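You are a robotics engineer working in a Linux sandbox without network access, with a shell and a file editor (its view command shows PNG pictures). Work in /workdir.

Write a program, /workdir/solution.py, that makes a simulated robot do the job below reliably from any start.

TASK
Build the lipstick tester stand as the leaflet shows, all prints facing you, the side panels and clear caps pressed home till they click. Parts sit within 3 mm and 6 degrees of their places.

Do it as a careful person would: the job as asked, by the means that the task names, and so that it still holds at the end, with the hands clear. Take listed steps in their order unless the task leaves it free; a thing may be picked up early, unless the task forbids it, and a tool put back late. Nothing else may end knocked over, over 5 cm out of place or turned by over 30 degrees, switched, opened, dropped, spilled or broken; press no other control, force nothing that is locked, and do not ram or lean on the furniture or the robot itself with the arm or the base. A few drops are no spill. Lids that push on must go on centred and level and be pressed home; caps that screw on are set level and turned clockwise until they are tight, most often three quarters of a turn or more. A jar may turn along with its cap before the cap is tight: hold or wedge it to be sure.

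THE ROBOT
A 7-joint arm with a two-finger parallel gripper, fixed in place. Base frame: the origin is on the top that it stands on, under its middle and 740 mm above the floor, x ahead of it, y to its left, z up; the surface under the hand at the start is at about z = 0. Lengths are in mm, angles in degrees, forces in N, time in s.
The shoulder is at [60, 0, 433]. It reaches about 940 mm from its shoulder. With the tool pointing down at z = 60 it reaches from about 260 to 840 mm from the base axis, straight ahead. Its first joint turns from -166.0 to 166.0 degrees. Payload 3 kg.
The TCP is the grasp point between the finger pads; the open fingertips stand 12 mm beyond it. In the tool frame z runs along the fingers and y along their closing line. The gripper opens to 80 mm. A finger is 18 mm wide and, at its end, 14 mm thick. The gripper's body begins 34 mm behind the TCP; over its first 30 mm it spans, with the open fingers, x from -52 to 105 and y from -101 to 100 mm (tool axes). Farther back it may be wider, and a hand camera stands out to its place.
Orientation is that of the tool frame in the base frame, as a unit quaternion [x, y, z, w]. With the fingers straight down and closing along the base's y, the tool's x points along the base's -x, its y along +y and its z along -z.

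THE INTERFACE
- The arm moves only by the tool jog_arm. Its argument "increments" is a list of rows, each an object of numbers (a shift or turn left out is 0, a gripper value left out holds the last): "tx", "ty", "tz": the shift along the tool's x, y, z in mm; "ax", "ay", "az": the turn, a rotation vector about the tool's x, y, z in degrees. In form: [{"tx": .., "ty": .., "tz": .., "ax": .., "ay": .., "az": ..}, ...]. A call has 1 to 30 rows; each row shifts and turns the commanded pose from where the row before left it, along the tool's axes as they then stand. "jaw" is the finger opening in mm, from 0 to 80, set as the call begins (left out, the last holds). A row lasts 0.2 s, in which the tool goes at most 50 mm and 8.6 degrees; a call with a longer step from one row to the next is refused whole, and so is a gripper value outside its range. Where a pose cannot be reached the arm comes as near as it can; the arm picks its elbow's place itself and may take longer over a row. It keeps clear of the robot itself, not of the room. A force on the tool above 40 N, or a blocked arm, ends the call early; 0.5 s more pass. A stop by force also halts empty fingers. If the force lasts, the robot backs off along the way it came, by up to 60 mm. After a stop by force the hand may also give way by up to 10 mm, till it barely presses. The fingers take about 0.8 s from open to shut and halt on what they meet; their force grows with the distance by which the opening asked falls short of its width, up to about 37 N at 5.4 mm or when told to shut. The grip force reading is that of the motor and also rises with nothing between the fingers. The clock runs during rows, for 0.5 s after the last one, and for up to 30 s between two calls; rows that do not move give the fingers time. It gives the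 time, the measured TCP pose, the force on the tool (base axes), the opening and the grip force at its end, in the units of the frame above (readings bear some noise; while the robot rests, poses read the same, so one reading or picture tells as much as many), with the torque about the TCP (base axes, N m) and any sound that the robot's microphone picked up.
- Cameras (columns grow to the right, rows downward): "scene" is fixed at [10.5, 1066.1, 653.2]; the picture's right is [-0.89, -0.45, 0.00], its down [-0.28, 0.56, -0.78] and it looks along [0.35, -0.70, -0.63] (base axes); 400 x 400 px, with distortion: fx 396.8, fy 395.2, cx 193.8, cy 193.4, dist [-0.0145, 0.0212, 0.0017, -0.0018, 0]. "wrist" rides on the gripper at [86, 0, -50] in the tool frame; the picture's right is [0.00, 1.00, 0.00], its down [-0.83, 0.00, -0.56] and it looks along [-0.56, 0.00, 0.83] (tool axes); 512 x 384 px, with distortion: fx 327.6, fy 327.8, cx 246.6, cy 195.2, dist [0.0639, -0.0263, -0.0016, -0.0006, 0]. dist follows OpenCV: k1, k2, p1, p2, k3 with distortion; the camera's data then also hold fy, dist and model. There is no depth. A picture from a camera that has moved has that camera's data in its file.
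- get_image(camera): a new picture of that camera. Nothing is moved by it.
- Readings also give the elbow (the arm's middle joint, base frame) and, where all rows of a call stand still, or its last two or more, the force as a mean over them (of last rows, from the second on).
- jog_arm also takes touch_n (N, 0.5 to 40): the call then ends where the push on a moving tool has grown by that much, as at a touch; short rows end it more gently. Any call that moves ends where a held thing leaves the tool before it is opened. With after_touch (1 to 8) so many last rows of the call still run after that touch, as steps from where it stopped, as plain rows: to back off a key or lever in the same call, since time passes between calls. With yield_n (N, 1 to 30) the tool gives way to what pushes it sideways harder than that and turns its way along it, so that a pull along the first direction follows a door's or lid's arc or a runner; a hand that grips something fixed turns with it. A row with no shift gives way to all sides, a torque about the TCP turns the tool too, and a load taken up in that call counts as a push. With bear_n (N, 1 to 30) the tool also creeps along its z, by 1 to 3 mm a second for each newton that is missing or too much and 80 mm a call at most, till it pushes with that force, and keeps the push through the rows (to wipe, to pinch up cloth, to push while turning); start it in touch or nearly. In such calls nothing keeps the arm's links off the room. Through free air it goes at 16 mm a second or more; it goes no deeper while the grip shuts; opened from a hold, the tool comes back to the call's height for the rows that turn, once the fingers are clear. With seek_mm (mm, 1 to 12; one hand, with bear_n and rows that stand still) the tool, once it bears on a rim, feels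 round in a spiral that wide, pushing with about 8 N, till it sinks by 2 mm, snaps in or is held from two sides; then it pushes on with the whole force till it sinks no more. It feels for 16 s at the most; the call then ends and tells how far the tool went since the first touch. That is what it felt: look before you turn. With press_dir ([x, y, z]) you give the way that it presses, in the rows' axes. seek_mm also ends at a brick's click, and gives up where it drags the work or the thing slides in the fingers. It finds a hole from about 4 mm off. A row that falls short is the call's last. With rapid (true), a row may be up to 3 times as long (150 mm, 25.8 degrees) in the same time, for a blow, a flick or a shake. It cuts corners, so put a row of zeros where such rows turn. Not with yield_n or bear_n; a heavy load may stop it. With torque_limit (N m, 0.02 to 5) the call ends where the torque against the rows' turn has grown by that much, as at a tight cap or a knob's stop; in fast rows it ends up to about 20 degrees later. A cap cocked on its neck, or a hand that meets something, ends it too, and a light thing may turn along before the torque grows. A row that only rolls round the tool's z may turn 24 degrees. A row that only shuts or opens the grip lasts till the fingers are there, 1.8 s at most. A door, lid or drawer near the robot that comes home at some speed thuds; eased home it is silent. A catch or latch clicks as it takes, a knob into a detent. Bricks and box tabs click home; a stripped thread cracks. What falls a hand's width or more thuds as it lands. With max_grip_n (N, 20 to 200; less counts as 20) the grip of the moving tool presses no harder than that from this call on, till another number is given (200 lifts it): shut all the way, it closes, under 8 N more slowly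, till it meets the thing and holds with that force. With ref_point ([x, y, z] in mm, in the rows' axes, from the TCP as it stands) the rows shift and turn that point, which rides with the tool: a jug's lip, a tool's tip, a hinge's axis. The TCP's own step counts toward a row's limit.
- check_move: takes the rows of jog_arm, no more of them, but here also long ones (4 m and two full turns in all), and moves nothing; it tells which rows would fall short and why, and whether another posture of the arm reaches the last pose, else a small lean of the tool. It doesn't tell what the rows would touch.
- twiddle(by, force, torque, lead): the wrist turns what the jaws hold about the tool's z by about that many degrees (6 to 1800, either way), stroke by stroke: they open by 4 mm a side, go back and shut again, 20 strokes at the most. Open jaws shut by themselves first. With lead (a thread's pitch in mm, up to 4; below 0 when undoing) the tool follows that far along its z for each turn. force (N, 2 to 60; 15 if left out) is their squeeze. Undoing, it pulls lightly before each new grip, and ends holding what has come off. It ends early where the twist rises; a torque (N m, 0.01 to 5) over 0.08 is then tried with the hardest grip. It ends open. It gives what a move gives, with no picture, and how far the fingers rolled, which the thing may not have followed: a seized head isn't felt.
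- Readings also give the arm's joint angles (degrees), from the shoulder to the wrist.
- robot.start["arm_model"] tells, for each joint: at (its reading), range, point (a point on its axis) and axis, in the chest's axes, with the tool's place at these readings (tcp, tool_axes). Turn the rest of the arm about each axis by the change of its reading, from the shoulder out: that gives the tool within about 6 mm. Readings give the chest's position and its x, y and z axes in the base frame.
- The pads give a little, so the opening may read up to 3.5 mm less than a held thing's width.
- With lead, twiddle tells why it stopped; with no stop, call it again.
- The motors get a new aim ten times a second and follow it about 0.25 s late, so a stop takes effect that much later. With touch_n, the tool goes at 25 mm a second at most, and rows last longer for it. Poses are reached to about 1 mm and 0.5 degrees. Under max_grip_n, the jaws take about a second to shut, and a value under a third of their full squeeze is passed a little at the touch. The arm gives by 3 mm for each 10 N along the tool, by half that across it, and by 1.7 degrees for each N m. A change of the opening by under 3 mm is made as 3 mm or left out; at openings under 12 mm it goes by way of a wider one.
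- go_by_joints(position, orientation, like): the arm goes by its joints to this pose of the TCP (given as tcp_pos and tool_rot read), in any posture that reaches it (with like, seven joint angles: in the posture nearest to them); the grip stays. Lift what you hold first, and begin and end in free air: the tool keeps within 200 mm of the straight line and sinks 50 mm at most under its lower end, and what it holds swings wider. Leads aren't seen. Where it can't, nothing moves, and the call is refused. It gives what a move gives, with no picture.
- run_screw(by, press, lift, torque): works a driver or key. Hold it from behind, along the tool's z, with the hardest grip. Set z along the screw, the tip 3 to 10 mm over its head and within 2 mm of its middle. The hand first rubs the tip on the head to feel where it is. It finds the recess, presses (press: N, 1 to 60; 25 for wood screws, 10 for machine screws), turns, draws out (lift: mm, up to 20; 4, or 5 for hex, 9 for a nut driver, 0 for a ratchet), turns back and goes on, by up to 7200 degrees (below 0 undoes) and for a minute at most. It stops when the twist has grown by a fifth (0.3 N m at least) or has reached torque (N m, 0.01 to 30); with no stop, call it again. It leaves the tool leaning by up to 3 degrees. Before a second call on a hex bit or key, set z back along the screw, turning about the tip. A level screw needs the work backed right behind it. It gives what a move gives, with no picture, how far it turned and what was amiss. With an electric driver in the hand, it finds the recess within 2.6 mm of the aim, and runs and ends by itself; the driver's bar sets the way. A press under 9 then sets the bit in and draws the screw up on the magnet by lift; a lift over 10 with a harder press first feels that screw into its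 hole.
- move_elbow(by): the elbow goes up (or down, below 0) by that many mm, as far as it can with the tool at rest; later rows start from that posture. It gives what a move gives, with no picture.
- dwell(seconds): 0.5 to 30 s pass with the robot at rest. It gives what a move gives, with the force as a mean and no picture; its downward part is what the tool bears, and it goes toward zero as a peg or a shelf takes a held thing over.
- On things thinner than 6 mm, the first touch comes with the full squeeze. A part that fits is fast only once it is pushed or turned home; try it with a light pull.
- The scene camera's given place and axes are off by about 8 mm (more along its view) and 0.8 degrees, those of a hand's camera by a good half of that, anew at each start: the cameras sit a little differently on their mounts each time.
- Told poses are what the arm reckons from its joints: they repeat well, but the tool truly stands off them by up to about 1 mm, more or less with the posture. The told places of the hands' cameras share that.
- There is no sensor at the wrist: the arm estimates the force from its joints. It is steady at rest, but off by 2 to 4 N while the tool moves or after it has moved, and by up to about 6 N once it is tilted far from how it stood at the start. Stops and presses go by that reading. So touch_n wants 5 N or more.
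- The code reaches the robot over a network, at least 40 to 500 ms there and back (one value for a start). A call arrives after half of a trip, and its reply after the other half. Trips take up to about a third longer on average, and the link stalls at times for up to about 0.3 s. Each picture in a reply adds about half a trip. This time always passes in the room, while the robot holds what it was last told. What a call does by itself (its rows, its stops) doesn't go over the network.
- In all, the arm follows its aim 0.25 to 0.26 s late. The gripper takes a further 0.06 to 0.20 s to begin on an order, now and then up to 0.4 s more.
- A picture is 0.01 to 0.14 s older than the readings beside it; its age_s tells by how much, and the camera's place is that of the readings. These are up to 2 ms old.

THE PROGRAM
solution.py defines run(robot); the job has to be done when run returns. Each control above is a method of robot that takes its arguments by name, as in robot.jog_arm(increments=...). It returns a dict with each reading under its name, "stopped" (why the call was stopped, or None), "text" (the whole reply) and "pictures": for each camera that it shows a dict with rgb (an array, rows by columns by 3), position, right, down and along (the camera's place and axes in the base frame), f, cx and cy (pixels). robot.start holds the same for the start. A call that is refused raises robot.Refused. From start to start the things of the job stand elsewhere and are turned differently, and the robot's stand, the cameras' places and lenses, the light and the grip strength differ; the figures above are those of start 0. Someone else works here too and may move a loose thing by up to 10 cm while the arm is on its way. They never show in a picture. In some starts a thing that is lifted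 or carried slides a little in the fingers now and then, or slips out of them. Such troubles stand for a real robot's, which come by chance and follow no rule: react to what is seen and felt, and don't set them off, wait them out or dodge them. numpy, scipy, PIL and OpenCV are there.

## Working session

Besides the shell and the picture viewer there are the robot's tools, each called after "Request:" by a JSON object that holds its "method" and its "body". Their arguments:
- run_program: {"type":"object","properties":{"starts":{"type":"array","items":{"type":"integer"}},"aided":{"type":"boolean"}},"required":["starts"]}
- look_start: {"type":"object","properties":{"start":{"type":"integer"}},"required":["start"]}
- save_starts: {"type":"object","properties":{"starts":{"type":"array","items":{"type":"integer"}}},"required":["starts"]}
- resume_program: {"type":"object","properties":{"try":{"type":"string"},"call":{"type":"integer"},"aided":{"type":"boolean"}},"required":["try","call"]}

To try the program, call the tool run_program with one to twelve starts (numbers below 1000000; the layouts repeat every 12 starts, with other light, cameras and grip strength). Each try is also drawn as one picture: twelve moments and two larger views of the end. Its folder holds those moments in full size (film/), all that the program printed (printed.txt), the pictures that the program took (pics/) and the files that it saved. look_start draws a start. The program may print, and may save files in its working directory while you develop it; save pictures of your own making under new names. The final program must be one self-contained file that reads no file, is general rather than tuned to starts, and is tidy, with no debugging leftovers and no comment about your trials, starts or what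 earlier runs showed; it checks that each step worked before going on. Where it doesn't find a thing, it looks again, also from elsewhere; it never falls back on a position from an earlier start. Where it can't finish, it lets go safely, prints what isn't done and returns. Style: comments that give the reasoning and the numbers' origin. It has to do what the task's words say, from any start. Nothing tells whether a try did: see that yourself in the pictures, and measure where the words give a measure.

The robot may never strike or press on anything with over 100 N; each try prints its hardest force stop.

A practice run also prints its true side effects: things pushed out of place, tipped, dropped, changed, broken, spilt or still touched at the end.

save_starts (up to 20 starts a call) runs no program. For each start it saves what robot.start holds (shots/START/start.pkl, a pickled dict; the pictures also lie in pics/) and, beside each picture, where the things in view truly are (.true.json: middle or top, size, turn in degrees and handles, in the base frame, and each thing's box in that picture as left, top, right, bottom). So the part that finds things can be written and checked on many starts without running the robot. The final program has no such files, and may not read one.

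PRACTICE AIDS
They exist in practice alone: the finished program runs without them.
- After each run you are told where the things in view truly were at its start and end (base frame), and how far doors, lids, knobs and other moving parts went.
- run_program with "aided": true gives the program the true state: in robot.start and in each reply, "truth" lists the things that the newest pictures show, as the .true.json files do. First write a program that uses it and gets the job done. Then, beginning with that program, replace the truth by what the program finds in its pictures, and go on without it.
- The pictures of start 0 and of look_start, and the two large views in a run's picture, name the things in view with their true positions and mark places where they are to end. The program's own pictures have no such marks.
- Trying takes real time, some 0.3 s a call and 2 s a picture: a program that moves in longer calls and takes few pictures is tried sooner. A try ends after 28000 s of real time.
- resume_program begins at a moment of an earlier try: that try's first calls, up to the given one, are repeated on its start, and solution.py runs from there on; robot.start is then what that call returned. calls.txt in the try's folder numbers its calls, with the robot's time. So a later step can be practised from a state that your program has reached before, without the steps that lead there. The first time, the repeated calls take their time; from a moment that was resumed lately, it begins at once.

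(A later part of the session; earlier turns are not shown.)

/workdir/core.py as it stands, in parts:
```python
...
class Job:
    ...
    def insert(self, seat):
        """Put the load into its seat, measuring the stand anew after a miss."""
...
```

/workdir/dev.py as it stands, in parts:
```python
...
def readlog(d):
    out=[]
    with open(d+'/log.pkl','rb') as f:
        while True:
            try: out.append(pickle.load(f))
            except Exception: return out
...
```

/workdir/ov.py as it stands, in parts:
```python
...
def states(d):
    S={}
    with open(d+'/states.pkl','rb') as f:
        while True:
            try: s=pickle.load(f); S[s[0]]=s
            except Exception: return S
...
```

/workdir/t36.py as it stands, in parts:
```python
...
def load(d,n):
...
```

Request:
{"method": "run_program", "body": {"starts": [60,61,62,63,64,65,66,67,68,69,70,71]}}

```text
start 60: the program ran to its end; ended at 1614 s after 703 calls; force stops 0; side effects: none; picture: runs/042_start60/film.png
truly, at the start (base frame, mm): lipstick stand plinth middle [381.0, 347.0, 10.0], turned -90.0 degrees; white tier bar middle [198.0, 327.0, 9.0], turned -88.0 degrees; ruby tester lipstick middle [164.0, 555.0, 38.0], turned 131.0 degrees; coral tester lipstick middle [135.0, 652.0, 38.0], turned 151.0 degrees; peony tester lipstick middle [482.0, 523.0, 38.0], turned -24.0 degrees; grey tier bar middle [255.0, 350.0, 9.0], turned -90.0 degrees; violet tester lipstick middle [76.0, 707.0, 38.0], turned 88.0 degrees; cocoa tester lipstick middle [434.0, 535.0, 38.0], turned 35.0 degrees; sand tester lipstick middle [280.0, 711.0, 38.0], turned -133.0 degrees; header card middle [383.0, 53.0, 104.0], turned -91.0 degrees; applicator pot middle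 [141.0, 489.0, 27.0], turned 25.0 degrees; stepped side panel middle [277.0, 96.0, 58.0], turned -91.0 degrees; stepped side panel middle [275.0, 16.0, 58.0], turned -91.0 degrees; clear lipstick cap middle [130.0, 401.0, 11.0], turned 172.0 degrees; clear lipstick cap middle [482.0, 402.0, 11.0], turned -71.0 degrees; clear lipstick cap middle [534.0, 572.0, 11.0], turned -161.0 degrees
truly, at the end (base frame, mm): lipstick stand plinth middle [381.0, 347.0, 10.0], turned -90.0 degrees; white tier bar middle [341.0, 376.0, 43.0], turned -90.0 degrees; ruby tester lipstick middle [341.0, 431.0, 76.0], turned -31.0 degrees; coral tester lipstick middle [341.0, 376.0, 76.0], turned -9.0 degrees; peony tester lipstick middle [341.0, 321.0, 76.0], turned -177.0 degrees; grey tier bar middle [397.0, 376.0, 79.0], turned -90.0 degrees; violet tester lipstick middle [398.0, 430.0, 112.0], turned -111.0 degrees; cocoa tester lipstick middle [398.0, 376.0, 112.0], turned -104.0 degrees; sand tester lipstick middle [398.0, 321.0, 112.0], turned 57.0 degrees; header card middle [442.0, 375.0, 106.0], turned -90.0 degrees; applicator pot middle [354.0, 235.0, 37.0], turned -148.0 degrees; stepped side panel middle [369.0, 280.0, 50.0], turned -90.0 degrees; stepped side panel middle [368.0, 470.0, 50.0], turned -90.0 degrees; clear lipstick cap middle [398.0, 376.0, 132.0], turned -1.0 degrees; clear lipstick cap middle [398.0, 430.0, 132.0], turned 59.0 degrees; clear lipstick cap middle [341.0, 376.0, 96.0], turned -179.0 degrees
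The stand is built.
calls 703 time 1613.2 cpu 256
plinth (381.2 346.6 -0.0 y-89.9)

start 61: the program did not end by itself; ended at 54 s after 44 calls; force stops 0; side effects: none; picture: runs/042_start61/film.png
truly, at the start (base frame, mm): lipstick stand plinth middle [585.0, 46.0, 10.0], turned -135.0 degrees; white tier bar middle [383.0, 232.0, 9.0], turned -18.0 degrees; ruby tester lipstick middle [594.0, 228.0, 38.0], turned 79.0 degrees; coral tester lipstick middle [700.0, -1.0, 38.0], turned -9.0 degrees; peony tester lipstick middle [836.0, 217.0, 38.0], turned -93.0 degrees; grey tier bar middle [480.0, 122.0, 9.0], turned -135.0 degrees; violet tester lipstick middle [457.0, 391.0, 38.0], turned -144.0 degrees; cocoa tester lipstick middle [492.0, 297.0, 38.0], turned -35.0 degrees; sand tester lipstick middle [885.0, 266.0, 38.0], turned -69.0 degrees; header card middle [394.0, -154.0, 104.0], turned -136.0 degrees; applicator pot middle [316.0, 126.0, 27.0], turned 100.0 degrees; stepped side panel middle [350.0, -49.0, 58.0], turned -136.0 degrees; stepped side panel middle [292.0, -104.0, 58.0], turned -136.0 degrees; clear lipstick cap middle [548.0, 260.0, 11.0], turned 43.0 degrees; clear lipstick cap middle [505.0, 451.0, 11.0], turned -152.0 degrees; clear lipstick cap middle [579.0, 436.0, 11.0], turned -147.0 degrees
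truly, at the end (base frame, mm): lipstick stand plinth middle [585.0, 46.0, 10.0], turned -135.0 degrees; white tier bar middle [383.0, 232.0, 9.0], turned -18.0 degrees; ruby tester lipstick middle [594.0, 228.0, 38.0], turned 79.0 degrees; coral tester lipstick middle [700.0, -1.0, 38.0], turned -9.0 degrees; peony tester lipstick middle [836.0, 217.0, 38.0], turned -93.0 degrees; grey tier bar middle [480.0, 122.0, 9.0], turned -135.0 degrees; violet tester lipstick middle [457.0, 391.0, 38.0], turned -144.0 degrees; cocoa tester lipstick middle [492.0, 297.0, 38.0], turned -35.0 degrees; sand tester lipstick middle [885.0, 266.0, 38.0], turned -69.0 degrees; header card middle [394.0, -154.0, 104.0], turned -136.0 degrees; applicator pot middle [316.0, 126.0, 27.0], turned 100.0 degrees; stepped side panel middle [350.0, -49.0, 58.0], turned -136.0 degrees; stepped side panel middle [292.0, -104.0, 58.0], turned -136.0 degrees; clear lipstick cap middle [548.0, 260.0, 11.0], turned 43.0 degrees; clear lipstick cap middle [505.0, 451.0, 11.0], turned -152.0 degrees; clear lipstick cap middle [579.0, 436.0, 11.0], turned -147.0 degrees

start 62: the program ran to its end; ended at 1832 s after 818 calls; force stops 0; side effects: none; picture: runs/042_start62/film.png
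truly, at the start (base frame, mm): lipstick stand plinth middle [597.0, 91.0, 10.0], turned -141.0 degrees; white tier bar middle [460.0, 253.0, 9.0], turned -132.0 degrees; ruby tester lipstick middle [469.0, 470.0, 38.0], turned 7.0 degrees; coral tester lipstick middle [890.0, 231.0, 38.0], turned -159.0 degrees; peony tester lipstick middle [796.0, 230.0, 38.0], turned -130.0 degrees; grey tier bar middle [525.0, 202.0, 9.0], turned -130.0 degrees; violet tester lipstick middle [840.0, 272.0, 38.0], turned 134.0 degrees; cocoa tester lipstick middle [803.0, 179.0, 38.0], turned 31.0 degrees; sand tester lipstick middle [398.0, 313.0, 38.0], turned -55.0 degrees; header card middle [431.0, -134.0, 104.0], turned -137.0 degrees; applicator pot middle [323.0, 251.0, 27.0], turned 19.0 degrees; stepped side panel middle [388.0, -28.0, 58.0], turned -137.0 degrees; stepped side panel middle [329.0, -82.0, 58.0], turned -137.0 degrees; clear lipstick cap middle [546.0, 507.0, 11.0], turned 82.0 degrees; clear lipstick cap middle [612.0, 320.0, 11.0], turned 153.0 degrees; clear lipstick cap middle [620.0, 526.0, 11.0], turned -122.0 degrees
truly, at the end (base frame, mm): lipstick stand plinth middle [597.0, 92.0, 10.0], turned -141.0 degrees; white tier bar middle [594.0, 141.0, 43.0], turned -140.0 degrees; ruby tester lipstick middle [636.0, 176.0, 76.0], turned -105.0 degrees; coral tester lipstick middle [594.0, 141.0, 76.0], turned -76.0 degrees; peony tester lipstick middle [551.0, 106.0, 76.0], turned -68.0 degrees; grey tier bar middle [630.0, 97.0, 79.0], turned -141.0 degrees; violet tester lipstick middle [672.0, 132.0, 112.0], turned -56.0 degrees; cocoa tester lipstick middle [630.0, 97.0, 112.0], turned -62.0 degrees; sand tester lipstick middle [587.0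, 62.0, 112.0], turned -81.0 degrees; header card middle [658.0, 61.0, 106.0], turned -141.0 degrees; applicator pot middle [494.0, 41.0, 37.0], turned 111.0 degrees; stepped side panel middle [538.0, 59.0, 50.0], turned -141.0 degrees; stepped side panel middle [685.0, 179.0, 50.0], turned -141.0 degrees; clear lipstick cap middle [636.0, 176.0, 96.0], turned 54.0 degrees; clear lipstick cap middle [587.0, 62.0, 132.0], turned -81.0 degrees; clear lipstick cap middle [594.0, 141.0, 96.0], turned 148.0 degrees
Trying again: no grasp of the coral has room.
Looking again: the coral is not where it should be.
Looking again: the cap is not where it should be.
Looking again: the cap is not where it should be.
Looking again: the cap is not where it should be.
The stand is built.
calls 818 time 1831.3 cpu 296
plinth (596.7 90.1 -0.0 y-140.7)

start 63: the program ran to its end; ended at 1692 s after 713 calls; force stops 0; side effects: none; picture: runs/042_start63/film.png
truly, at the start (base frame, mm): lipstick stand plinth middle [349.0, -391.0, 10.0], turned -180.0 degrees; white tier bar middle [331.0, -165.0, 9.0], turned 175.0 degrees; ruby tester lipstick middle [713.0, -215.0, 38.0], turned 89.0 degrees; coral tester lipstick middle [485.0, -237.0, 38.0], turned 149.0 degrees; peony tester lipstick middle [546.0, -178.0, 38.0], turned 90.0 degrees; grey tier bar middle [308.0, -252.0, 9.0], turned 178.0 degrees; violet tester lipstick middle [622.0, -468.0, 38.0], turned -132.0 degrees; cocoa tester lipstick middle [686.0, -534.0, 38.0], turned 87.0 degrees; sand tester lipstick middle [490.0, -123.0, 38.0], turned 171.0 degrees; header card middle [78.0, -364.0, 104.0], turned 179.0 degrees; applicator pot middle [177.0, -100.0, 27.0], turned 20.0 degrees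; stepped side panel middle [119.0, -258.0, 58.0], turned 179.0 degrees; stepped side panel middle [39.0, -257.0, 58.0], turned 179.0 degrees; clear lipstick cap middle [732.0, -314.0, 11.0], turned -35.0 degrees; clear lipstick cap middle [541.0, -460.0, 11.0], turned 16.0 degrees; clear lipstick cap middle [613.0, -119.0, 11.0], turned 46.0 degrees
truly, at the end (base frame, mm): lipstick stand plinth middle [349.0, -391.0, 10.0], turned -180.0 degrees; white tier bar middle [378.0, -352.0, 43.0], turned -180.0 degrees; ruby tester lipstick middle [433.0, -352.0, 76.0], turned 126.0 degrees; coral tester lipstick middle [378.0, -352.0, 76.0], turned -104.0 degrees; peony tester lipstick middle [324.0, -352.0, 76.0], turned -115.0 degrees; grey tier bar middle [378.0, -408.0, 79.0], turned -180.0 degrees; violet tester lipstick middle [433.0, -408.0, 112.0], turned 29.0 degrees; cocoa tester lipstick middle [379.0, -408.0, 112.0], turned -112.0 degrees; sand tester lipstick middle [324.0, -408.0, 112.0], turned 22.0 degrees; header card middle [378.0, -453.0, 106.0], turned -180.0 degrees; applicator pot middle [238.0, -366.0, 37.0], turned 58.0 degrees; stepped side panel middle [283.0, -380.0, 50.0], turned -179.0 degrees; stepped side panel middle [473.0, -379.0, 50.0], turned -180.0 degrees; clear lipstick cap middle [378.0, -352.0, 96.0], turned 105.0 degrees; clear lipstick cap middle [324.0, -408.0, 132.0], turned -119.0 degrees; clear lipstick cap middle [379.0, -408.0, 132.0], turned -85.0 degrees
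Trying again: the card does not sit well.
The stand is built.
calls 713 time 1691.7 cpu 246
plinth (349.5 -391.4 0.0 y-179.7)

start 64: the program ran to its end; ended at 1477 s after 685 calls; force stops 0; side effects: none; picture: runs/042_start64/film.png
truly, at the start (base frame, mm): lipstick stand plinth middle [578.0, 38.0, 10.0], turned -134.0 degrees; white tier bar middle [427.0, 191.0, 9.0], turned 50.0 degrees; ruby tester lipstick middle [776.0, 395.0, 38.0], turned 45.0 degrees; coral tester lipstick middle [904.0, 127.0, 38.0], turned -152.0 degrees; peony tester lipstick middle [835.0, 325.0, 38.0], turned -70.0 degrees; grey tier bar middle [319.0, 219.0, 9.0], turned 50.0 degrees; violet tester lipstick middle [387.0, 38.0, 38.0], turned 37.0 degrees; cocoa tester lipstick middle [525.0, 436.0, 38.0], turned -82.0 degrees; sand tester lipstick middle [436.0, 325.0, 38.0], turned 1.0 degrees; header card middle [437.0, -203.0, 104.0], turned -137.0 degrees; applicator pot middle [256.0, 36.0, 27.0], turned -1.0 degrees; stepped side panel middle [394.0, -97.0, 58.0], turned -137.0 degrees; stepped side panel middle [335.0, -152.0, 58.0], turned -137.0 degrees; clear lipstick cap middle [582.0, 463.0, 11.0], turned -26.0 degrees; clear lipstick cap middle [653.0, 447.0, 11.0], turned -137.0 degrees; clear lipstick cap middle [530.0, 201.0, 11.0], turned -143.0 degrees
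truly, at the end (base frame, mm): lipstick stand plinth middle [578.0, 39.0, 10.0], turned -134.0 degrees; white tier bar middle [570.0, 87.0, 43.0], turned -134.0 degrees; ruby tester lipstick middle [608.0, 127.0, 76.0], turned -37.0 degrees; coral tester lipstick middle [570.0, 87.0, 76.0], turned 154.0 degrees; peony tester lipstick middle [531.0, 48.0, 76.0], turned -117.0 degrees; grey tier bar middle [610.0, 48.0, 79.0], turned -134.0 degrees; violet tester lipstick middle [649.0, 87.0, 112.0], turned 52.0 degrees; cocoa tester lipstick middle [611.0, 48.0, 112.0], turned -98.0 degrees; sand tester lipstick middle [572.0, 8.0, 112.0], turned -3.0 degrees; header card middle [642.0, 16.0, 106.0], turned -134.0 degrees; applicator pot middle [481.0, -23.0, 37.0], turned -143.0 degrees; stepped side panel middle [523.0, -1.0, 50.0], turned -134.0 degrees; stepped side panel middle [655.0, 136.0, 50.0], turned -134.0 degrees; clear lipstick cap middle [608.0, 126.0, 96.0], turned 61.0 degrees; clear lipstick cap middle [570.0, 87.0, 96.0], turned 134.0 degrees; clear lipstick cap middle [649.0, 87.0, 132.0], turned -20.0 degrees
Looking again: the white is not where it should be.
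The stand is built.
calls 685 time 1476.8 cpu 239
plinth (577.6 38.8 -0.0 y-134.2)

start 65: the program ran to its end; ended at 0 s after 0 calls; force stops 0; side effects: none; picture: runs/042_start65/film.png
truly, at the start (base frame, mm): lipstick stand plinth middle [409.0, 342.0, 10.0], turned -94.0 degrees; white tier bar middle [127.0, 394.0, 9.0], turned -141.0 degrees; ruby tester lipstick middle [473.0, 538.0, 38.0], turned -27.0 degrees; coral tester lipstick middle [555.0, 627.0, 38.0], turned -56.0 degrees; peony tester lipstick middle [359.0, 718.0, 38.0], turned -172.0 degrees; grey tier bar middle [269.0, 364.0, 9.0], turned -91.0 degrees; violet tester lipstick middle [480.0, 693.0, 38.0], turned -4.0 degrees; cocoa tester lipstick middle [204.0, 510.0, 38.0], turned -68.0 degrees; sand tester lipstick middle [511.0, 634.0, 38.0], turned 22.0 degrees; header card middle [432.0, 70.0, 104.0], turned -83.0 degrees; applicator pot middle [172.0, 248.0, 27.0], turned 54.0 degrees; stepped side panel middle [321.0, 97.0, 58.0], turned -83.0 degrees; stepped side panel middle [331.0, 17.0, 58.0], turned -83.0 degrees; clear lipstick cap middle [424.0, 577.0, 11.0], turned 95.0 degrees; clear lipstick cap middle [215.0, 732.0, 11.0], turned 85.0 degrees; clear lipstick cap middle [269.0, 714.0, 11.0], turned 53.0 degrees
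truly, at the end (base frame, mm): lipstick stand plinth middle [409.0, 342.0, 10.0], turned -94.0 degrees; white tier bar middle [127.0, 394.0, 9.0], turned -141.0 degrees; ruby tester lipstick middle [473.0, 538.0, 38.0], turned -27.0 degrees; coral tester lipstick middle [555.0, 627.0, 38.0], turned -56.0 degrees; peony tester lipstick middle [359.0, 718.0, 38.0], turned -172.0 degrees; grey tier bar middle [269.0, 364.0, 9.0], turned -91.0 degrees; violet tester lipstick middle [480.0, 693.0, 38.0], turned -4.0 degrees; cocoa tester lipstick middle [204.0, 510.0, 38.0], turned -68.0 degrees; sand tester lipstick middle [511.0, 634.0, 38.0], turned 22.0 degrees; header card middle [432.0, 70.0, 104.0], turned -83.0 degrees; applicator pot middle [172.0, 248.0, 27.0], turned 54.0 degrees; stepped side panel middle [321.0, 97.0, 58.0], turned -83.0 degrees; stepped side panel middle [331.0, 17.0, 58.0], turned -83.0 degrees; clear lipstick cap middle [424.0, 577.0, 11.0], turned 95.0 degrees; clear lipstick cap middle [215.0, 732.0, 11.0], turned 85.0 degrees; clear lipstick cap middle [269.0, 714.0, 11.0], turned 53.0 degrees
Trying again: there is no place to look from.
Trying again: there is no place to look from.
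Trying again: there is no place to look from.
Not done: panel, panel, white, grey, violet, cocoa, sand, ruby, coral, peony, cap, cap, cap, cap, cap, cap, pot, card
calls 0 time 0.0 cpu 22

start 66: the program ran to its end; ended at 1495 s after 700 calls; force stops 0; side effects: none; picture: runs/042_start66/film.png
truly, at the start (base frame, mm): lipstick stand plinth middle [500.0, 33.0, 10.0], turned -135.0 degrees; white tier bar middle [398.0, 180.0, 9.0], turned -139.0 degrees; ruby tester lipstick middle [248.0, 182.0, 38.0], turned -3.0 degrees; coral tester lipstick middle [680.0, 154.0, 38.0], turned 99.0 degrees; peony tester lipstick middle [851.0, 152.0, 38.0], turned 9.0 degrees; grey tier bar middle [421.0, 121.0, 9.0], turned 44.0 degrees; violet tester lipstick middle [803.0, 226.0, 38.0], turned 98.0 degrees; cocoa tester lipstick middle [727.0, 331.0, 38.0], turned -37.0 degrees; sand tester lipstick middle [744.0, 214.0, 38.0], turned -45.0 degrees; header card middle [325.0, -186.0, 104.0], turned -140.0 degrees; applicator pot middle [210.0, 53.0, 27.0], turned 3.0 degrees; stepped side panel middle [287.0, -78.0, 58.0], turned -140.0 degrees; stepped side panel middle [226.0, -130.0, 58.0], turned -140.0 degrees; clear lipstick cap middle [364.0, 347.0, 11.0], turned -21.0 degrees; clear lipstick cap middle [546.0, 488.0, 11.0], turned -132.0 degrees; clear lipstick cap middle [430.0, 430.0, 11.0], turned -56.0 degrees
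truly, at the end (base frame, mm): lipstick stand plinth middle [497.0, 32.0, 10.0], turned -134.0 degrees; white tier bar middle [489.0, 81.0, 43.0], turned -134.0 degrees; ruby tester lipstick middle [527.0, 120.0, 76.0], turned 55.0 degrees; coral tester lipstick middle [488.0, 81.0, 76.0], turned -151.0 degrees; peony tester lipstick middle [451.0, 41.0, 76.0], turned -10.0 degrees; grey tier bar middle [529.0, 42.0, 79.0], turned -134.0 degrees; violet tester lipstick middle [567.0, 81.0, 112.0], turned -87.0 degrees; cocoa tester lipstick middle [529.0, 41.0, 112.0], turned -37.0 degrees; sand tester lipstick middle [491.0, 2.0, 112.0], turned -43.0 degrees; header card middle [561.0, 10.0, 106.0], turned -134.0 degrees; applicator pot middle [400.0, -29.0, 37.0], turned -142.0 degrees; stepped side panel middle [442.0, -7.0, 50.0], turned -134.0 degrees; stepped side panel middle [574.0, 129.0, 50.0], turned -134.0 degrees; clear lipstick cap middle [529.0, 41.0, 132.0], turned 136.0 degrees; clear lipstick cap middle [488.0, 81.0, 96.0], turned 152.0 degrees; clear lipstick cap middle [491.0, 2.0, 132.0], turned -117.0 degrees
Looking again: the cap is not where it should be.
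Trying again: the card does not sit well.
Trying again: the card does not sit well.
The stand is built.
calls 700 time 1495.0 cpu 243
plinth (497.0 32.2 -0.0 y-134.0)

start 67: the program did not end by itself; ended at 1097 s after 493 calls; force stops 0; side effects: lip cap4 is still touched; picture: runs/042_start67/film.png
truly, at the start (base frame, mm): lipstick stand plinth middle [334.0, -370.0, 10.0], turned -180.0 degrees; white tier bar middle [363.0, -180.0, 9.0], turned 177.0 degrees; ruby tester lipstick middle [716.0, -413.0, 38.0], turned 45.0 degrees; coral tester lipstick middle [505.0, -468.0, 38.0], turned 179.0 degrees; peony tester lipstick middle [665.0, -546.0, 38.0], turned 161.0 degrees; grey tier bar middle [338.0, -258.0, 9.0], turned 179.0 degrees; violet tester lipstick middle [706.0, -140.0, 38.0], turned -160.0 degrees; cocoa tester lipstick middle [728.0, -191.0, 38.0], turned 140.0 degrees; sand tester lipstick middle [464.0, -108.0, 38.0], turned -170.0 degrees; header card middle [43.0, -389.0, 104.0], turned 180.0 degrees; applicator pot middle [181.0, -100.0, 27.0], turned 122.0 degrees; stepped side panel middle [83.0, -282.0, 58.0], turned 180.0 degrees; stepped side panel middle [3.0, -282.0, 58.0], turned 180.0 degrees; clear lipstick cap middle [262.0, -129.0, 11.0], turned -170.0 degrees; clear lipstick cap middle [725.0, -337.0, 11.0], turned 113.0 degrees; clear lipstick cap middle [614.0, -81.0, 11.0], turned 132.0 degrees
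truly, at the end (base frame, mm): lipstick stand plinth middle [334.0, -370.0, 10.0], turned -180.0 degrees; white tier bar middle [363.0, -330.0, 43.0], turned -180.0 degrees; ruby tester lipstick middle [418.0, -330.0, 76.0], turned 162.0 degrees; coral tester lipstick middle [363.0, -331.0, 76.0], turned -47.0 degrees; peony tester lipstick middle [308.0, -331.0, 76.0], turned 113.0 degrees; grey tier bar middle [362.0, -386.0, 79.0], turned -180.0 degrees; violet tester lipstick middle [417.0, -387.0, 112.0], turned 106.0 degrees; cocoa tester lipstick middle [362.0, -387.0, 112.0], turned 9.0 degrees; sand tester lipstick middle [307.0, -387.0, 112.0], turned 149.0 degrees; header card middle [43.0, -389.0, 104.0], turned 180.0 degrees; applicator pot middle [181.0, -100.0, 27.0], turned 122.0 degrees; stepped side panel middle [267.0, -358.0, 50.0], turned -180.0 degrees; stepped side panel middle [457.0, -358.0, 50.0], turned -180.0 degrees; clear lipstick cap middle [417.0, -387.0, 132.0], turned -30.0 degrees; clear lipstick cap middle [725.0, -337.0, 11.0], turned 113.0 degrees; clear lipstick cap middle [307.0, -387.0, 132.0], turned -101.0 degrees
Looking again: the cap is not where it should be.

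start 68: the program ran to its end; ended at 1705 s after 730 calls; force stops 0; side effects: none; picture: runs/042_start68/film.png
truly, at the start (base frame, mm): lipstick stand plinth middle [574.0, 61.0, 10.0], turned -132.0 degrees; white tier bar middle [348.0, 247.0, 9.0], turned -64.0 degrees; ruby tester lipstick middle [799.0, 150.0, 38.0], turned -147.0 degrees; coral tester lipstick middle [873.0, 215.0, 38.0], turned 163.0 degrees; peony tester lipstick middle [735.0, 74.0, 38.0], turned -136.0 degrees; grey tier bar middle [244.0, 83.0, 9.0], turned 34.0 degrees; violet tester lipstick middle [437.0, 108.0, 38.0], turned -81.0 degrees; cocoa tester lipstick middle [498.0, 392.0, 38.0], turned 115.0 degrees; sand tester lipstick middle [520.0, 222.0, 38.0], turned 37.0 degrees; header card middle [406.0, -155.0, 104.0], turned -139.0 degrees; applicator pot middle [496.0, -224.0, 27.0], turned -2.0 degrees; stepped side panel middle [366.0, -48.0, 58.0], turned -139.0 degrees; stepped side panel middle [306.0, -101.0, 58.0], turned -139.0 degrees; clear lipstick cap middle [499.0, 160.0, 11.0], turned -117.0 degrees; clear lipstick cap middle [730.0, 271.0, 27.0], turned -135.0 degrees; clear lipstick cap middle [553.0, 296.0, 11.0], turned 154.0 degrees
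truly, at the end (base frame, mm): lipstick stand plinth middle [574.0, 61.0, 10.0], turned -132.0 degrees; white tier bar middle [564.0, 109.0, 43.0], turned -132.0 degrees; ruby tester lipstick middle [601.0, 150.0, 76.0], turned -167.0 degrees; coral tester lipstick middle [565.0, 110.0, 76.0], turned 125.0 degrees; peony tester lipstick middle [528.0, 69.0, 76.0], turned 56.0 degrees; grey tier bar middle [605.0, 72.0, 79.0], turned -132.0 degrees; violet tester lipstick middle [643.0, 112.0, 112.0], turned 84.0 degrees; cocoa tester lipstick middle [606.0, 72.0, 112.0], turned 59.0 degrees; sand tester lipstick middle [569.0, 31.0, 112.0], turned 53.0 degrees; header card middle [406.0, -155.0, 104.0], turned -139.0 degrees; applicator pot middle [496.0, -224.0, 27.0], turned -2.0 degrees; stepped side panel middle [521.0, 20.0, 50.0], turned -132.0 degrees; stepped side panel middle [648.0, 161.0, 50.0], turned -132.0 degrees; clear lipstick cap middle [643.0, 112.0, 132.0], turned 33.0 degrees; clear lipstick cap middle [569.0, 31.0, 132.0], turned 90.0 degrees; clear lipstick cap middle [606.0, 72.0, 132.0], turned -41.0 degrees
Looking again: the cap is not where it should be.
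Looking again: the cap is not where it should be.
Trying again: it does not go in.
Trying again: no grasp of the cap has room.
Trying again: no grasp of the cap has room.
Trying again: no grasp of the cap has room.
Trying again: no grasp of the cap has room.
Trying again: no grasp of the cap has room.
Trying again: no grasp of the cap has room.
Trying again: no grasp of the cap has room.
Trying again: no grasp of the cap has room.
Not done: cap, pot, card
calls 730 time 1703.8 cpu 276
plinth (574.4 61.5 -0.0 y-132.1)

start 69: the program ran to its end; ended at 1577 s after 636 calls; force stops 0; side effects: none; picture: runs/042_start69/film.png
truly, at the start (base frame, mm): lipstick stand plinth middle [447.0, -331.0, 10.0], turned 180.0 degrees; white tier bar middle [418.0, -118.0, 9.0], turned 178.0 degrees; ruby tester lipstick middle [693.0, -38.0, 38.0], turned 80.0 degrees; coral tester lipstick middle [622.0, -156.0, 38.0], turned -180.0 degrees; peony tester lipstick middle [467.0, -28.0, 38.0], turned -63.0 degrees; grey tier bar middle [396.0, -199.0, 9.0], turned 173.0 degrees; violet tester lipstick middle [551.0, -179.0, 38.0], turned -73.0 degrees; cocoa tester lipstick middle [603.0, -204.0, 38.0], turned -25.0 degrees; sand tester lipstick middle [689.0, -405.0, 38.0], turned -99.0 degrees; header card middle [138.0, -390.0, 104.0], turned 179.0 degrees; applicator pot middle [261.0, -25.0, 27.0], turned -179.0 degrees; stepped side panel middle [180.0, -284.0, 58.0], turned 179.0 degrees; stepped side panel middle [100.0, -282.0, 58.0], turned 179.0 degrees; clear lipstick cap middle [815.0, -264.0, 11.0], turned -125.0 degrees; clear lipstick cap middle [567.0, -444.0, 11.0], turned 7.0 degrees; clear lipstick cap middle [629.0, -391.0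, 11.0], turned -32.0 degrees
truly, at the end (base frame, mm): lipstick stand plinth middle [447.0, -331.0, 10.0], turned -180.0 degrees; white tier bar middle [476.0, -291.0, 43.0], turned -180.0 degrees; ruby tester lipstick middle [531.0, -292.0, 76.0], turned 166.0 degrees; coral tester lipstick middle [476.0, -292.0, 76.0], turned -61.0 degrees; peony tester lipstick middle [421.0, -292.0, 76.0], turned 75.0 degrees; grey tier bar middle [476.0, -347.0, 79.0], turned -180.0 degrees; violet tester lipstick middle [531.0, -348.0, 112.0], turned -77.0 degrees; cocoa tester lipstick middle [476.0, -348.0, 112.0], turned -8.0 degrees; sand tester lipstick middle [421.0, -348.0, 112.0], turned -106.0 degrees; header card middle [475.0, -393.0, 106.0], turned -180.0 degrees; applicator pot middle [335.0, -305.0, 37.0], turned -24.0 degrees; stepped side panel middle [380.0, -319.0, 50.0], turned -180.0 degrees; stepped side panel middle [570.0, -319.0, 50.0], turned -180.0 degrees; clear lipstick cap middle [421.0, -292.0, 96.0], turned 90.0 degrees; clear lipstick cap middle [476.0, -348.0, 132.0], turned -89.0 degrees; clear lipstick cap middle [421.0, -348.0, 132.0], turned -90.0 degrees
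The stand is built.
calls 636 time 1576.7 cpu 217
plinth (446.4 -331.8 -0.0 y-179.9)

start 70: the program ran to its end; ended at 201 s after 100 calls; force stops 0; side effects: none; picture: runs/042_start70/film.png
truly, at the start (base frame, mm): lipstick stand plinth middle [501.0, -29.0, 10.0], turned -137.0 degrees; white tier bar middle [233.0, 122.0, 9.0], turned -128.0 degrees; ruby tester lipstick middle [734.0, 120.0, 38.0], turned 172.0 degrees; coral tester lipstick middle [476.0, 179.0, 38.0], turned 65.0 degrees; peony tester lipstick middle [635.0, -49.0, 38.0], turned -54.0 degrees; grey tier bar middle [419.0, 49.0, 9.0], turned -133.0 degrees; violet tester lipstick middle [511.0, 211.0, 38.0], turned 90.0 degrees; cocoa tester lipstick middle [563.0, 351.0, 38.0], turned 93.0 degrees; sand tester lipstick middle [824.0, 88.0, 38.0], turned 85.0 degrees; header card middle [354.0, -259.0, 104.0], turned -126.0 degrees; applicator pot middle [254.0, -8.0, 27.0], turned -150.0 degrees; stepped side panel middle [291.0, -164.0, 58.0], turned -126.0 degrees; stepped side panel middle [244.0, -229.0, 58.0], turned -126.0 degrees; clear lipstick cap middle [688.0, 64.0, 11.0], turned -144.0 degrees; clear lipstick cap middle [644.0, 418.0, 11.0], turned -169.0 degrees; clear lipstick cap middle [372.0, 252.0, 11.0], turned 46.0 degrees
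truly, at the end (base frame, mm): lipstick stand plinth middle [501.0, -29.0, 10.0], turned -137.0 degrees; white tier bar middle [233.0, 122.0, 9.0], turned -128.0 degrees; ruby tester lipstick middle [734.0, 120.0, 38.0], turned 172.0 degrees; coral tester lipstick middle [476.0, 179.0, 38.0], turned 65.0 degrees; peony tester lipstick middle [635.0, -49.0, 38.0], turned -54.0 degrees; grey tier bar middle [419.0, 49.0, 9.0], turned -133.0 degrees; violet tester lipstick middle [511.0, 211.0, 38.0], turned 90.0 degrees; cocoa tester lipstick middle [563.0, 351.0, 38.0], turned 93.0 degrees; sand tester lipstick middle [824.0, 88.0, 38.0], turned 85.0 degrees; header card middle [354.0, -259.0, 104.0], turned -126.0 degrees; applicator pot middle [254.0, -8.0, 27.0], turned -150.0 degrees; stepped side panel middle [291.0, -164.0, 58.0], turned -126.0 degrees; stepped side panel middle [244.0, -229.0, 58.0], turned -126.0 degrees; clear lipstick cap middle [688.0, 64.0, 11.0], turned -144.0 degrees; clear lipstick cap middle [644.0, 418.0, 11.0], turned -169.0 degrees; clear lipstick cap middle [372.0, 252.0, 11.0], turned 46.0 degrees
Trying again: the plinth is not to be seen.
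Trying again: the plinth is not to be seen.
Trying again: there is no place to look from.
Not done: panel, panel, white, grey, violet, cocoa, sand, ruby, coral, peony, cap, cap, cap, cap, cap, cap, pot, card
calls 100 time 200.5 cpu 180

start 71: the program ran to its end; ended at 1690 s after 712 calls; force stops 0; side effects: none; picture: runs/042_start71/film.png
truly, at the start (base frame, mm): lipstick stand plinth middle [371.0, 341.0, 10.0], turned -88.0 degrees; white tier bar middle [230.0, 286.0, 9.0], turned -98.0 degrees; ruby tester lipstick middle [54.0, 499.0, 38.0], turned -105.0 degrees; coral tester lipstick middle [480.0, 723.0, 38.0], turned -116.0 degrees; peony tester lipstick middle [514.0, 681.0, 38.0], turned -8.0 degrees; grey tier bar middle [89.0, 289.0, 9.0], turned -93.0 degrees; violet tester lipstick middle [445.0, 530.0, 38.0], turned 55.0 degrees; cocoa tester lipstick middle [179.0, 706.0, 38.0], turned -72.0 degrees; sand tester lipstick middle [378.0, 516.0, 38.0], turned 67.0 degrees; header card middle [461.0, 80.0, 104.0], turned -92.0 degrees; applicator pot middle [181.0, 463.0, 27.0], turned -13.0 degrees; stepped side panel middle [355.0, 123.0, 58.0], turned -92.0 degrees; stepped side panel middle [353.0, 43.0, 58.0], turned -92.0 degrees; clear lipstick cap middle [313.0, 695.0, 10.0], turned 91.0 degrees; clear lipstick cap middle [250.0, 438.0, 11.0], turned -160.0 degrees; clear lipstick cap middle [237.0, 714.0, 11.0], turned -54.0 degrees
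truly, at the end (base frame, mm): lipstick stand plinth middle [371.0, 341.0, 10.0], turned -88.0 degrees; white tier bar middle [330.0, 369.0, 43.0], turned -88.0 degrees; ruby tester lipstick middle [329.0, 424.0, 76.0], turned 13.0 degrees; coral tester lipstick middle [331.0, 369.0, 76.0], turned -133.0 degrees; peony tester lipstick middle [332.0, 314.0, 76.0], turned 5.0 degrees; grey tier bar middle [386.0, 371.0, 79.0], turned -88.0 degrees; violet tester lipstick middle [384.0, 426.0, 112.0], turned -149.0 degrees; cocoa tester lipstick middle [387.0, 371.0, 112.0], turned -152.0 degrees; sand tester lipstick middle [389.0, 316.0, 112.0], turned 38.0 degrees; header card middle [431.0, 372.0, 106.0], turned -88.0 degrees; applicator pot middle [349.0, 229.0, 37.0], turned 41.0 degrees; stepped side panel middle [361.0, 274.0, 50.0], turned -88.0 degrees; stepped side panel middle [354.0, 464.0, 50.0], turned -88.0 degrees; clear lipstick cap middle [331.0, 369.0, 96.0], turned -178.0 degrees; clear lipstick cap middle [384.0, 426.0, 132.0], turned 32.0 degrees; clear lipstick cap middle [389.0, 316.0, 132.0], turned -28.0 degrees
Trying again: there is no place to look from.
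The stand is built.
calls 712 time 1688.9 cpu 245
plinth (371.2 342.3 0.0 y-87.9)
```

```bash
cd /workdir; free -m; cat /sys/fs/cgroup/memory.max /sys/fs/cgroup/memory.events /sys/fs/cgroup/memory.peak 2>/dev/null; df -h /workdir | tail -1; du -sh runs; for s in 61 67; do echo == $s; ls -la --time-style=full-iso runs/042_start$s | head -20; tail -3 runs/042_start$s/calls.txt | cut -c1-250; tail -6 runs/042_start$s/trace.txt | cut -c1-200; cat runs/042_start$s/printed.txt; done; dmesg 2>/dev/null | tail -5
```

```text
               total        used        free      shared  buff/cache   available
Mem:            3984         357        3502          13         353        3627
Swap:              0           0           0
/dev/vda        252G  7.0G   75G   9% /
5.1G	runs
== 61
total 10288
drwxr-xr-x   4 agent agent    4096 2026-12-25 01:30:12.632781326 +0000 .
drwxr-xr-x 100 agent agent    4096 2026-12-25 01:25:56.868770539 +0000 ..
-rw-r--r--   1 agent agent     878 1970-01-01 00:00:00.000000000 +0000 calls.txt
drwxr-xr-x   2 agent agent    4096 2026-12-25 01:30:12.036781301 +0000 film
-rw-r--r--   1 agent agent 1095201 1970-01-01 00:00:00.000000000 +0000 film.png
-rw-r--r--   1 agent agent 9377127 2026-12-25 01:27:12.500773729 +0000 log.pkl
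drwxr-xr-x   2 agent agent    4096 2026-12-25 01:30:06.288781059 +0000 pics
-rw-r--r--   1 agent agent       0 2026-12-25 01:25:56.965194752 +0000 printed.txt
-rw-r--r--   1 agent agent       0 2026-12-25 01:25:58.636770613 +0000 refused.txt
-rw-r--r--   1 agent agent      65 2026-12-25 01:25:56.376887421 +0000 solution.py
-rw-r--r--   1 agent agent   26689 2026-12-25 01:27:12.520773730 +0000 states.pkl
-rw-r--r--   1 agent agent    2000 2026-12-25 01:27:55.108775526 +0000 trace.txt
42 53.3 s go_by_joints
43 54.1 s jog_arm
44 54.2 s get_image
  44    54   13  search tray [V5 V7 V10 V13 V16 V18] arr -> [tray(710.9 287.2 0.0 y-45.0) 0.58]
  44    54   14  search white [V5 V7 V10 V13 V16 V18] arr -> [white(383.0 231.0 -0.0 y-17.9) 0.68]
  44    54   16  search grey [V5 V7 V10 V13 V16 V18] arr -> [grey(480.2 120.5 0.0 y-135.5) 0.69]
  44    54   17  search pot [V5 V7 V10 V13 V16 V18] arr -> [pot(315.7 125.8 -0.0 y161.3) 0.53]
  44    54   18  search peony [V5 V7 V10 V13 V16 V18] arr -> [peony(835.9 216.6 0.0 y-52.4) 0.47]
  44    54   19  search coral [V5 V7 V10 V13 V16 V18] arr -> [coral(699.4 -2.1 -0.0 y168.0) 0.43]
== 67
total 49252
drwxr-xr-x   4 agent agent     4096 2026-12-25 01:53:43.928840853 +0000 .
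drwxr-xr-x 100 agent agent     4096 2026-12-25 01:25:56.868770539 +0000 ..
-rw-r--r--   1 agent agent    10721 1970-01-01 00:00:00.000000000 +0000 calls.txt
drwxr-xr-x   2 agent agent     4096 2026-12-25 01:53:40.612840713 +0000 film
-rw-r--r--   1 agent agent  1097652 1970-01-01 00:00:00.000000000 +0000 film.png
-rw-r--r--   1 agent agent 48852520 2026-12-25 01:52:51.544838643 +0000 log.pkl
drwxr-xr-x   2 agent agent     4096 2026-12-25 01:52:45.052838369 +0000 pics
-rw-r--r--   1 agent agent       50 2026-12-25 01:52:11.484836953 +0000 printed.txt
-rw-r--r--   1 agent agent        0 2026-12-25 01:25:36.808769693 +0000 refused.txt
-rw-r--r--   1 agent agent       65 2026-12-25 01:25:35.289899979 +0000 solution.py
-rw-r--r--   1 agent agent   404797 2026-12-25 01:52:45.068838370 +0000 states.pkl
-rw-r--r--   1 agent agent    24725 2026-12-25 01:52:51.544838643 +0000 trace.txt
491 1094.0 s jog_arm
492 1095.8 s jog_arm
493 1097.1 s jog_arm
 485  1082  183   refine cap(574.6 -529.5 10.4 top>4 t90) [V485] -> 0.37 now cap(575.0 -529.4 10.4 top>4 t90)
 485  1082  183   facing cap(575.0 -529.4 10.4 top>4 t90) V485 1.25
 485  1082  185  plan cap(575.0 -529.4 10.4 top>4 t90) (362.5 -329.7 74.0 y-179.7) 55 [coral(362.5 -329.7 38.5 y-179.7)] 9 -> [way(c2.0 grasp(-3 0 22 lean90 c2.0) yaw4 tilt0  o33) (334.3 -148.3 10.3 t
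 485  1082  185  > pick cap(575.0 -529.4 10.4 top>4 t90) way(c2.0 grasp(-3 0 22 lean90 c2.0) yaw4 tilt0  o33) [V485]
 489  1090  185   refine cap(575.0 -529.4 10.4 top>4 t90) [V489] -> 0.44 now cap(574.5 -529.5 10.4 top>4 t90)
 493  1097  185  > set_down (334.3 -148.3 10.3 top>-30 t90)
Looking again: the cap is not where it should be.
```

```bash
cd /workdir; cat runs/042_start65/trace.txt | cut -c1-200; cut -c1-200 runs/042_start70/trace.txt | head -90; head -30 runs/042_start71/trace.txt | cut -c1-200; python3 - <<'EOF'
from dev import *
for s in range(60,72):
    r=readlog('runs/042_start%d'%s)[0][3]; print(s,r['tcp_pos'],r['tool_rot'],r['joint angles'],r['chest position'])
EOF
```

```text
   0     0    0 > survey 
   0     0    0  > find_plinth 
   0     0    7  ! find_plinth NoWay there is no place to look from
   0     0    7 ! survey NoWay there is no place to look from
   0     0    7 > survey 
   0     0    7  > find_plinth 
   0     0   14  ! find_plinth NoWay there is no place to look from
   0     0   14 ! survey NoWay there is no place to look from
   0     0   14 > survey 
   0     0   14  > find_plinth 
   0     0   22  ! find_plinth NoWay there is no place to look from
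   0     0   22 ! survey NoWay there is no place to look from
   0     0    0 > survey 
   0     0    0  > find_plinth 
   3     2    0   search plinth [V3] arr -> [None 0.00]
   6     7    1   search plinth [V3 V6] arr -> [None 0.00]
  10    12    1   search plinth [V3 V6 V10] arr -> [None 0.00]
  15    21    2   search plinth [V6 V10 V15] arr -> [None 0.00]
  21    32    3   search plinth [V10 V15 V21] arr -> [None 0.00]
  25    39    3   search plinth [V15 V21 V25] arr -> [None 0.00]
  27    42    3   search plinth [V21 V25 V27] arr -> [None 0.00]
  32    51    4   search plinth [V25 V27 V32] arr -> [None 0.00]
  39    63    5   search plinth [V27 V32 V39] arr -> [None 0.00]
  39    63    5  ! find_plinth Trouble the plinth is not to be seen
  39    63    5 ! survey Trouble the plinth is not to be seen
  39    63    5 > survey 
  39    63    5  > find_plinth 
  41    65    6   search plinth [V41] arr -> [None 0.00]
  44    68    6   search plinth [V41 V44] arr -> [None 0.00]
  48    75    6   search plinth [V41 V44 V48] arr -> [None 0.00]
  52    82    7   search plinth [V44 V48 V52] arr -> [None 0.00]
  58    92    8   search plinth [V48 V52 V58] arr -> [None 0.00]
  62    98    8   search plinth [V52 V58 V62] arr -> [None 0.00]
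  65   102    9   search plinth [V58 V62 V65] arr -> [None 0.00]
  71   114   20   search plinth [V62 V65 V71] arr -> [None 0.00]
  78   158   69   search plinth [V65 V71 V78] arr -> [None 0.00]
  78   158   69  ! find_plinth Trouble the plinth is not to be seen
  78   158   69 ! survey Trouble the plinth is not to be seen
  78   158   69 > survey 
  78   158   69  > find_plinth 
  81   162   69   search plinth [V81] arr -> [None 0.00]
  84   167   70   search plinth [V81 V84] arr -> [None 0.00]
  88   174   70   search plinth [V81 V84 V88] arr -> [None 0.00]
  91   178   70   search plinth [V84 V88 V91] arr -> [None 0.00]
 100   200   72   search plinth [V88 V91 V100] arr -> [None 0.00]
 100   200  180  ! find_plinth NoWay there is no place to look from
 100   200  180 ! survey NoWay there is no place to look from
   0     0    0 > survey 
   0     0    0  > find_plinth 
   4     4    0   search plinth [V4] arr -> [plinth(368.5 341.0 -0.0 y-87.9) 0.62]
   9    10    1   search plinth [V4 V6 V9] arr -> [plinth(368.9 327.2 0.0 y92.1) 0.38]
   9    10    1   calibrate plinth(368.9 327.2 0.0 y92.1) [V4 V6 V9] -> 0.73 now plinth(371.1 343.0 0.0 y92.1)
   9    10    1  > overview 
  28    35    4  search leaflet [V4 V6 V9 V12 V16 V19] arr -> [leaflet(512.0 430.4 6.0 top>3 t30) 0.75]
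  28    35    5  search panel [V4 V6 V9 V12 V16 V19] arr -> [panel(354.9 124.6 16.0 y-91.6) 0.37]
  28    35    7  search panel [V4 V6 V9 V12 V16 V19] arr -> [panel(353.4 42.9 16.0 y-92.4) 0.31]
  35    49    8  refine card(461.1 81.7 4.0 y-91.1) [V31 V35] -> 0.49 now card(469.1 82.2 4.0 y-91.7 t2.2)
  46    63    9  calibrate plinth(371.1 343.0 0.0 y-87.9) [V4 V6 V9 V12 V16 V19] -> 0.64 now plinth(371.3 342.1 0.0 y-87.8)
  46    63   10  refine leaflet(512.0 430.4 6.0 top>3 t30) [V4 V6 V9 V12 V16 V19] -> 0.77 now leaflet(512.4 430.0 6.0 top>3 t30)
  46    63   10  refine panel(354.9 124.6 16.0 y-91.6) [V4 V6 V9 V12 V16 V19] -> 0.51 now panel(355.3 124.3 16.0 y-91.8)
  46    63   10  refine panel(353.4 42.9 16.0 y-92.4) [V4 V6 V9 V12 V16 V19] -> 0.52 now panel(353.0 44.4 16.0 y-92.0)
  46    63   10  refine card(469.1 82.2 4.0 y-91.7 t2.2) [V4 V6 V9 V12 V16 V19] -> 0.60 now card(460.3 81.0 3.7 y-91.7)
  46    63   12  search tray [V4 V6 V9 V12 V16 V19] arr -> [tray(299.1 608.4 0.0 y179.9) 0.61]
  46    63   14  search white [V4 V6 V9 V12 V16 V19] arr -> [white(230.0 286.7 0.0 y82.1) 0.74]
  46    63   15  search grey [V4 V6 V9 V12 V16 V19] arr -> [grey(89.4 290.7 -0.0 y-92.7) 0.68]
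  46    63   16  search pot [V4 V6 V9 V12 V16 V19] arr -> [pot(180.9 464.6 0.0 y-6.9) 0.53]
  46    63   17  search peony [V4 V6 V9 V12 V16 V19] arr -> [peony(514.8 683.1 -0.0 y-145.3) 0.46]
  46    63   17  search coral [V4 V6 V9 V12 V16 V19] arr -> [coral(481.7 724.9 0.0 y-177.4) 0.55]
  46    63   18  search ruby [V4 V6 V9 V12 V16 V19] arr -> [ruby(53.5 499.9 0.0 y34.7) 0.44]
  46    63   19  search violet [V4 V6 V9 V12 V16 V19] arr -> [violet(445.5 532.2 -0.0 y-78.4) 0.48]
  46    63   20  search cocoa [V4 V6 V9 V12 V16 V19] arr -> [cocoa(178.7 707.9 0.0 y22.7) 0.54]
  46    63   21  search sand [V4 V6 V9 V12 V16 V19] arr -> [sand(378.5 517.6 -0.0 y-43.3) 0.41]
  46    63   22  search cap [V4 V6 V9 V12 V16 V19] arr -> [cap(229.7 431.9 10.4 top>19 t90) 0.41]
  46    63   23  search cap [V4 V6 V9 V12 V16 V19] arr -> [cap(250.0 698.5 10.4 top>126 t90) 0.49]
  46    63   24  search cap [V4 V6 V9 V12 V16 V19] arr -> [cap(324.4 720.4 10.4 top>-1 t90) 0.46]
  46    63   25  search cap [V4 V6 V9 V12 V16 V19] arr -> [cap(78.2 666.0 10.3 top>-96 t90) 0.41]
  46    63   27  search cap [V4 V6 V9 V12 V16 V19] arr -> [cap(465.7 601.8 10.3 top>145 t90) 0.45]
60 [480.7, 66.0, 341.9] [0.0, 1.0, 0.0, 0.0] [6.8, -13.5, 2.1, 148.1, 0.7, 45.5, 8.4] [0.0, -0.2, 433.0]
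61 [477.4, -85.5, 282.4] [0.0, 1.0, -0.001, -0.001] [42.8, -10.2, -56.0, 150.4, -14.4, 36.3, -1.1] [-0.0, 0.2, 433.2]
62 [390.0, -182.9, 295.5] [0.0, 1.0, 0.001, -0.001] [-27.1, -15.9, -2.1, 158.8, -0.8, 37.3, -28.4] [-0.0, 0.0, 433.0]
63 [433.6, -212.5, 295.0] [0.0, 1.0, 0.0, 0.0] [-29.1, -7.1, -0.5, 149.7, -0.1, 37.4, -29.6] [-0.1, -0.0, 432.9]
64 [295.5, 323.6, 296.9] [0.001, 1.0, 0.0, 0.0] [52.1, -12.2, 1.9, 154.9, 0.7, 37.4, 53.6] [-0.0, 0.0, 433.1]
65 [359.7, 325.9, 246.4] [0.0, 1.0, 0.0, 0.0] [46.9, 1.9, 0.5, 148.5, 0.0, 29.7, 47.4] [-0.1, -0.0, 433.0]
66 [337.7, 300.8, 347.3] [0.001, 1.0, 0.0, 0.0] [45.0, -17.1, 2.3, 150.6, 1.0, 46.4, 46.6] [0.1, -0.1, 433.1]
67 [48.7, -431.8, 271.4] [-0.001, 1.0, 0.0, 0.0] [-91.1, -3.4, -0.4, 149.9, -0.1, 33.5, -91.5] [-0.0, 0.2, 433.0]
68 [428.2, -277.5, 249.0] [-0.001, 1.0, -0.001, 0.0] [-34.3, 4.0, -2.6, 145.0, 0.3, 31.0, -37.3] [-0.1, 0.0, 432.8]
69 [302.8, -292.5, 292.9] [0.0, 1.0, 0.0, 0.0] [-50.3, -15.0, 0.0, 158.6, 0.0, 36.4, -50.3] [-0.1, 0.1, 433.0]
70 [515.6, 216.8, 327.4] [0.0, 1.0, 0.0, -0.001] [25.3, 0.8, 0.2, 134.2, 0.1, 45.1, 25.4] [-0.1, 0.0, 433.1]
71 [273.0, 352.6, 260.5] [0.0, 1.0, 0.0, 0.0] [56.3, -4.7, 2.6, 153.9, 0.4, 30.8, 58.6] [0.1, 0.1, 433.0]
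```

```bash
cd /workdir; cat ov.py | head -30; python3 - <<'EOF'
import sys,pickle; sys.path.insert(0,'/workdir')
from dev import *; import numpy as np, cv2
L=readlog('runs/042_start70')
im=[r['pictures']['wrist']['rgb'] for n,name,k,r,_ in L if name=='get_image'][:6]
cv2.imwrite('v/a.png',np.vstack([np.hstack(im[:3]),np.hstack(im[3:])])[...,::-1])
f=open('runs/042_start70/states.pkl','rb')
for i in range(3): s=pickle.load(f); print(s[0],s[3])
for st in (60,62,63,64,66,68,69,71):
    f=open('runs/042_start%d/states.pkl'%st,'rb')
    for i in range(3): s=pickle.load(f)
    print(st,s[3])
EOF
```

```text
# overlay the program's beliefs on logged pictures: ov.py DIR n n n ...
import sys,pickle,cv2,numpy as np,dev,core
from core import *
def states(d):
    S={}
    with open(d+'/states.pkl','rb') as f:
        while True:
            try: s=pickle.load(f); S[s[0]]=s
            except Exception: return S
def view_of(L,S,n,m=None):
    st=L[0][3]; cam=Camera(st['pictures']['wrist'],rigid(Rotation.from_quat(st['tool_rot']).as_matrix(),st['tcp_pos']))
    s=S[m or n]; cam.slant=s[2]; cam.wood=s[3]
    return View(L[n][3]['pictures']['wrist'],cam,S[n][4])
def world(d,n,at=None):
    L=dev.readlog(d); S=states(d); s=S[max(k for k in S if k<=n)]
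    class R: start=L[0][3]
    j=Job(R); arm=j.arm
    arm.things=[Thing(k,p,{'leaflet':4,'easel':5,'rack':2,'mount':4,'column':10}.get(k,1.0 if k in KIT else 0)) for k,p in s[1]]
    if len(s)>6:
        for t,x in zip(arm.things,s[6]): t.margin,t.sure,t.askew=x
        j.scout.table=s[7]
    j.scout.camera.slant,j.scout.camera.wood=s[2],s[3]
    j.scout.plinth=next((t for t in arm.things if t.kind=='plinth'),None)
    arm.take([e[3] for e in L[:(at or n)+1] if 'tcp_pos' in e[3]][-1]); arm.aim=arm.pose
    return j,L,S
def draw(v,things,sc=1):
    im=cv2.resize(v.rgb.astype(np.uint8),None,fx=sc,fy=sc,interpolation=cv2.INTER_CUBIC)
    for t in things:
        if t.coloured:
            p=outline(t,v,[o for o in things if o.kind not in('unseen','goods','sign','easel')])[1]
3 None
6 [255.99113 210.97086 151.13211]
10 [255.99113 210.97086 151.13211]
60 [137.95169 116.82409  88.08073]
62 [162.53087 130.31688  91.77444]
63 [188.52904 164.99828 127.25541]
64 [198.65427 168.76462 128.16104]
66 [162.2289  143.23877 105.80774]
68 [126.1894  103.       71.24831]
69 [167.12015 140.7621  106.97302]
71 [185.64238 157.22687 114.98099]
```

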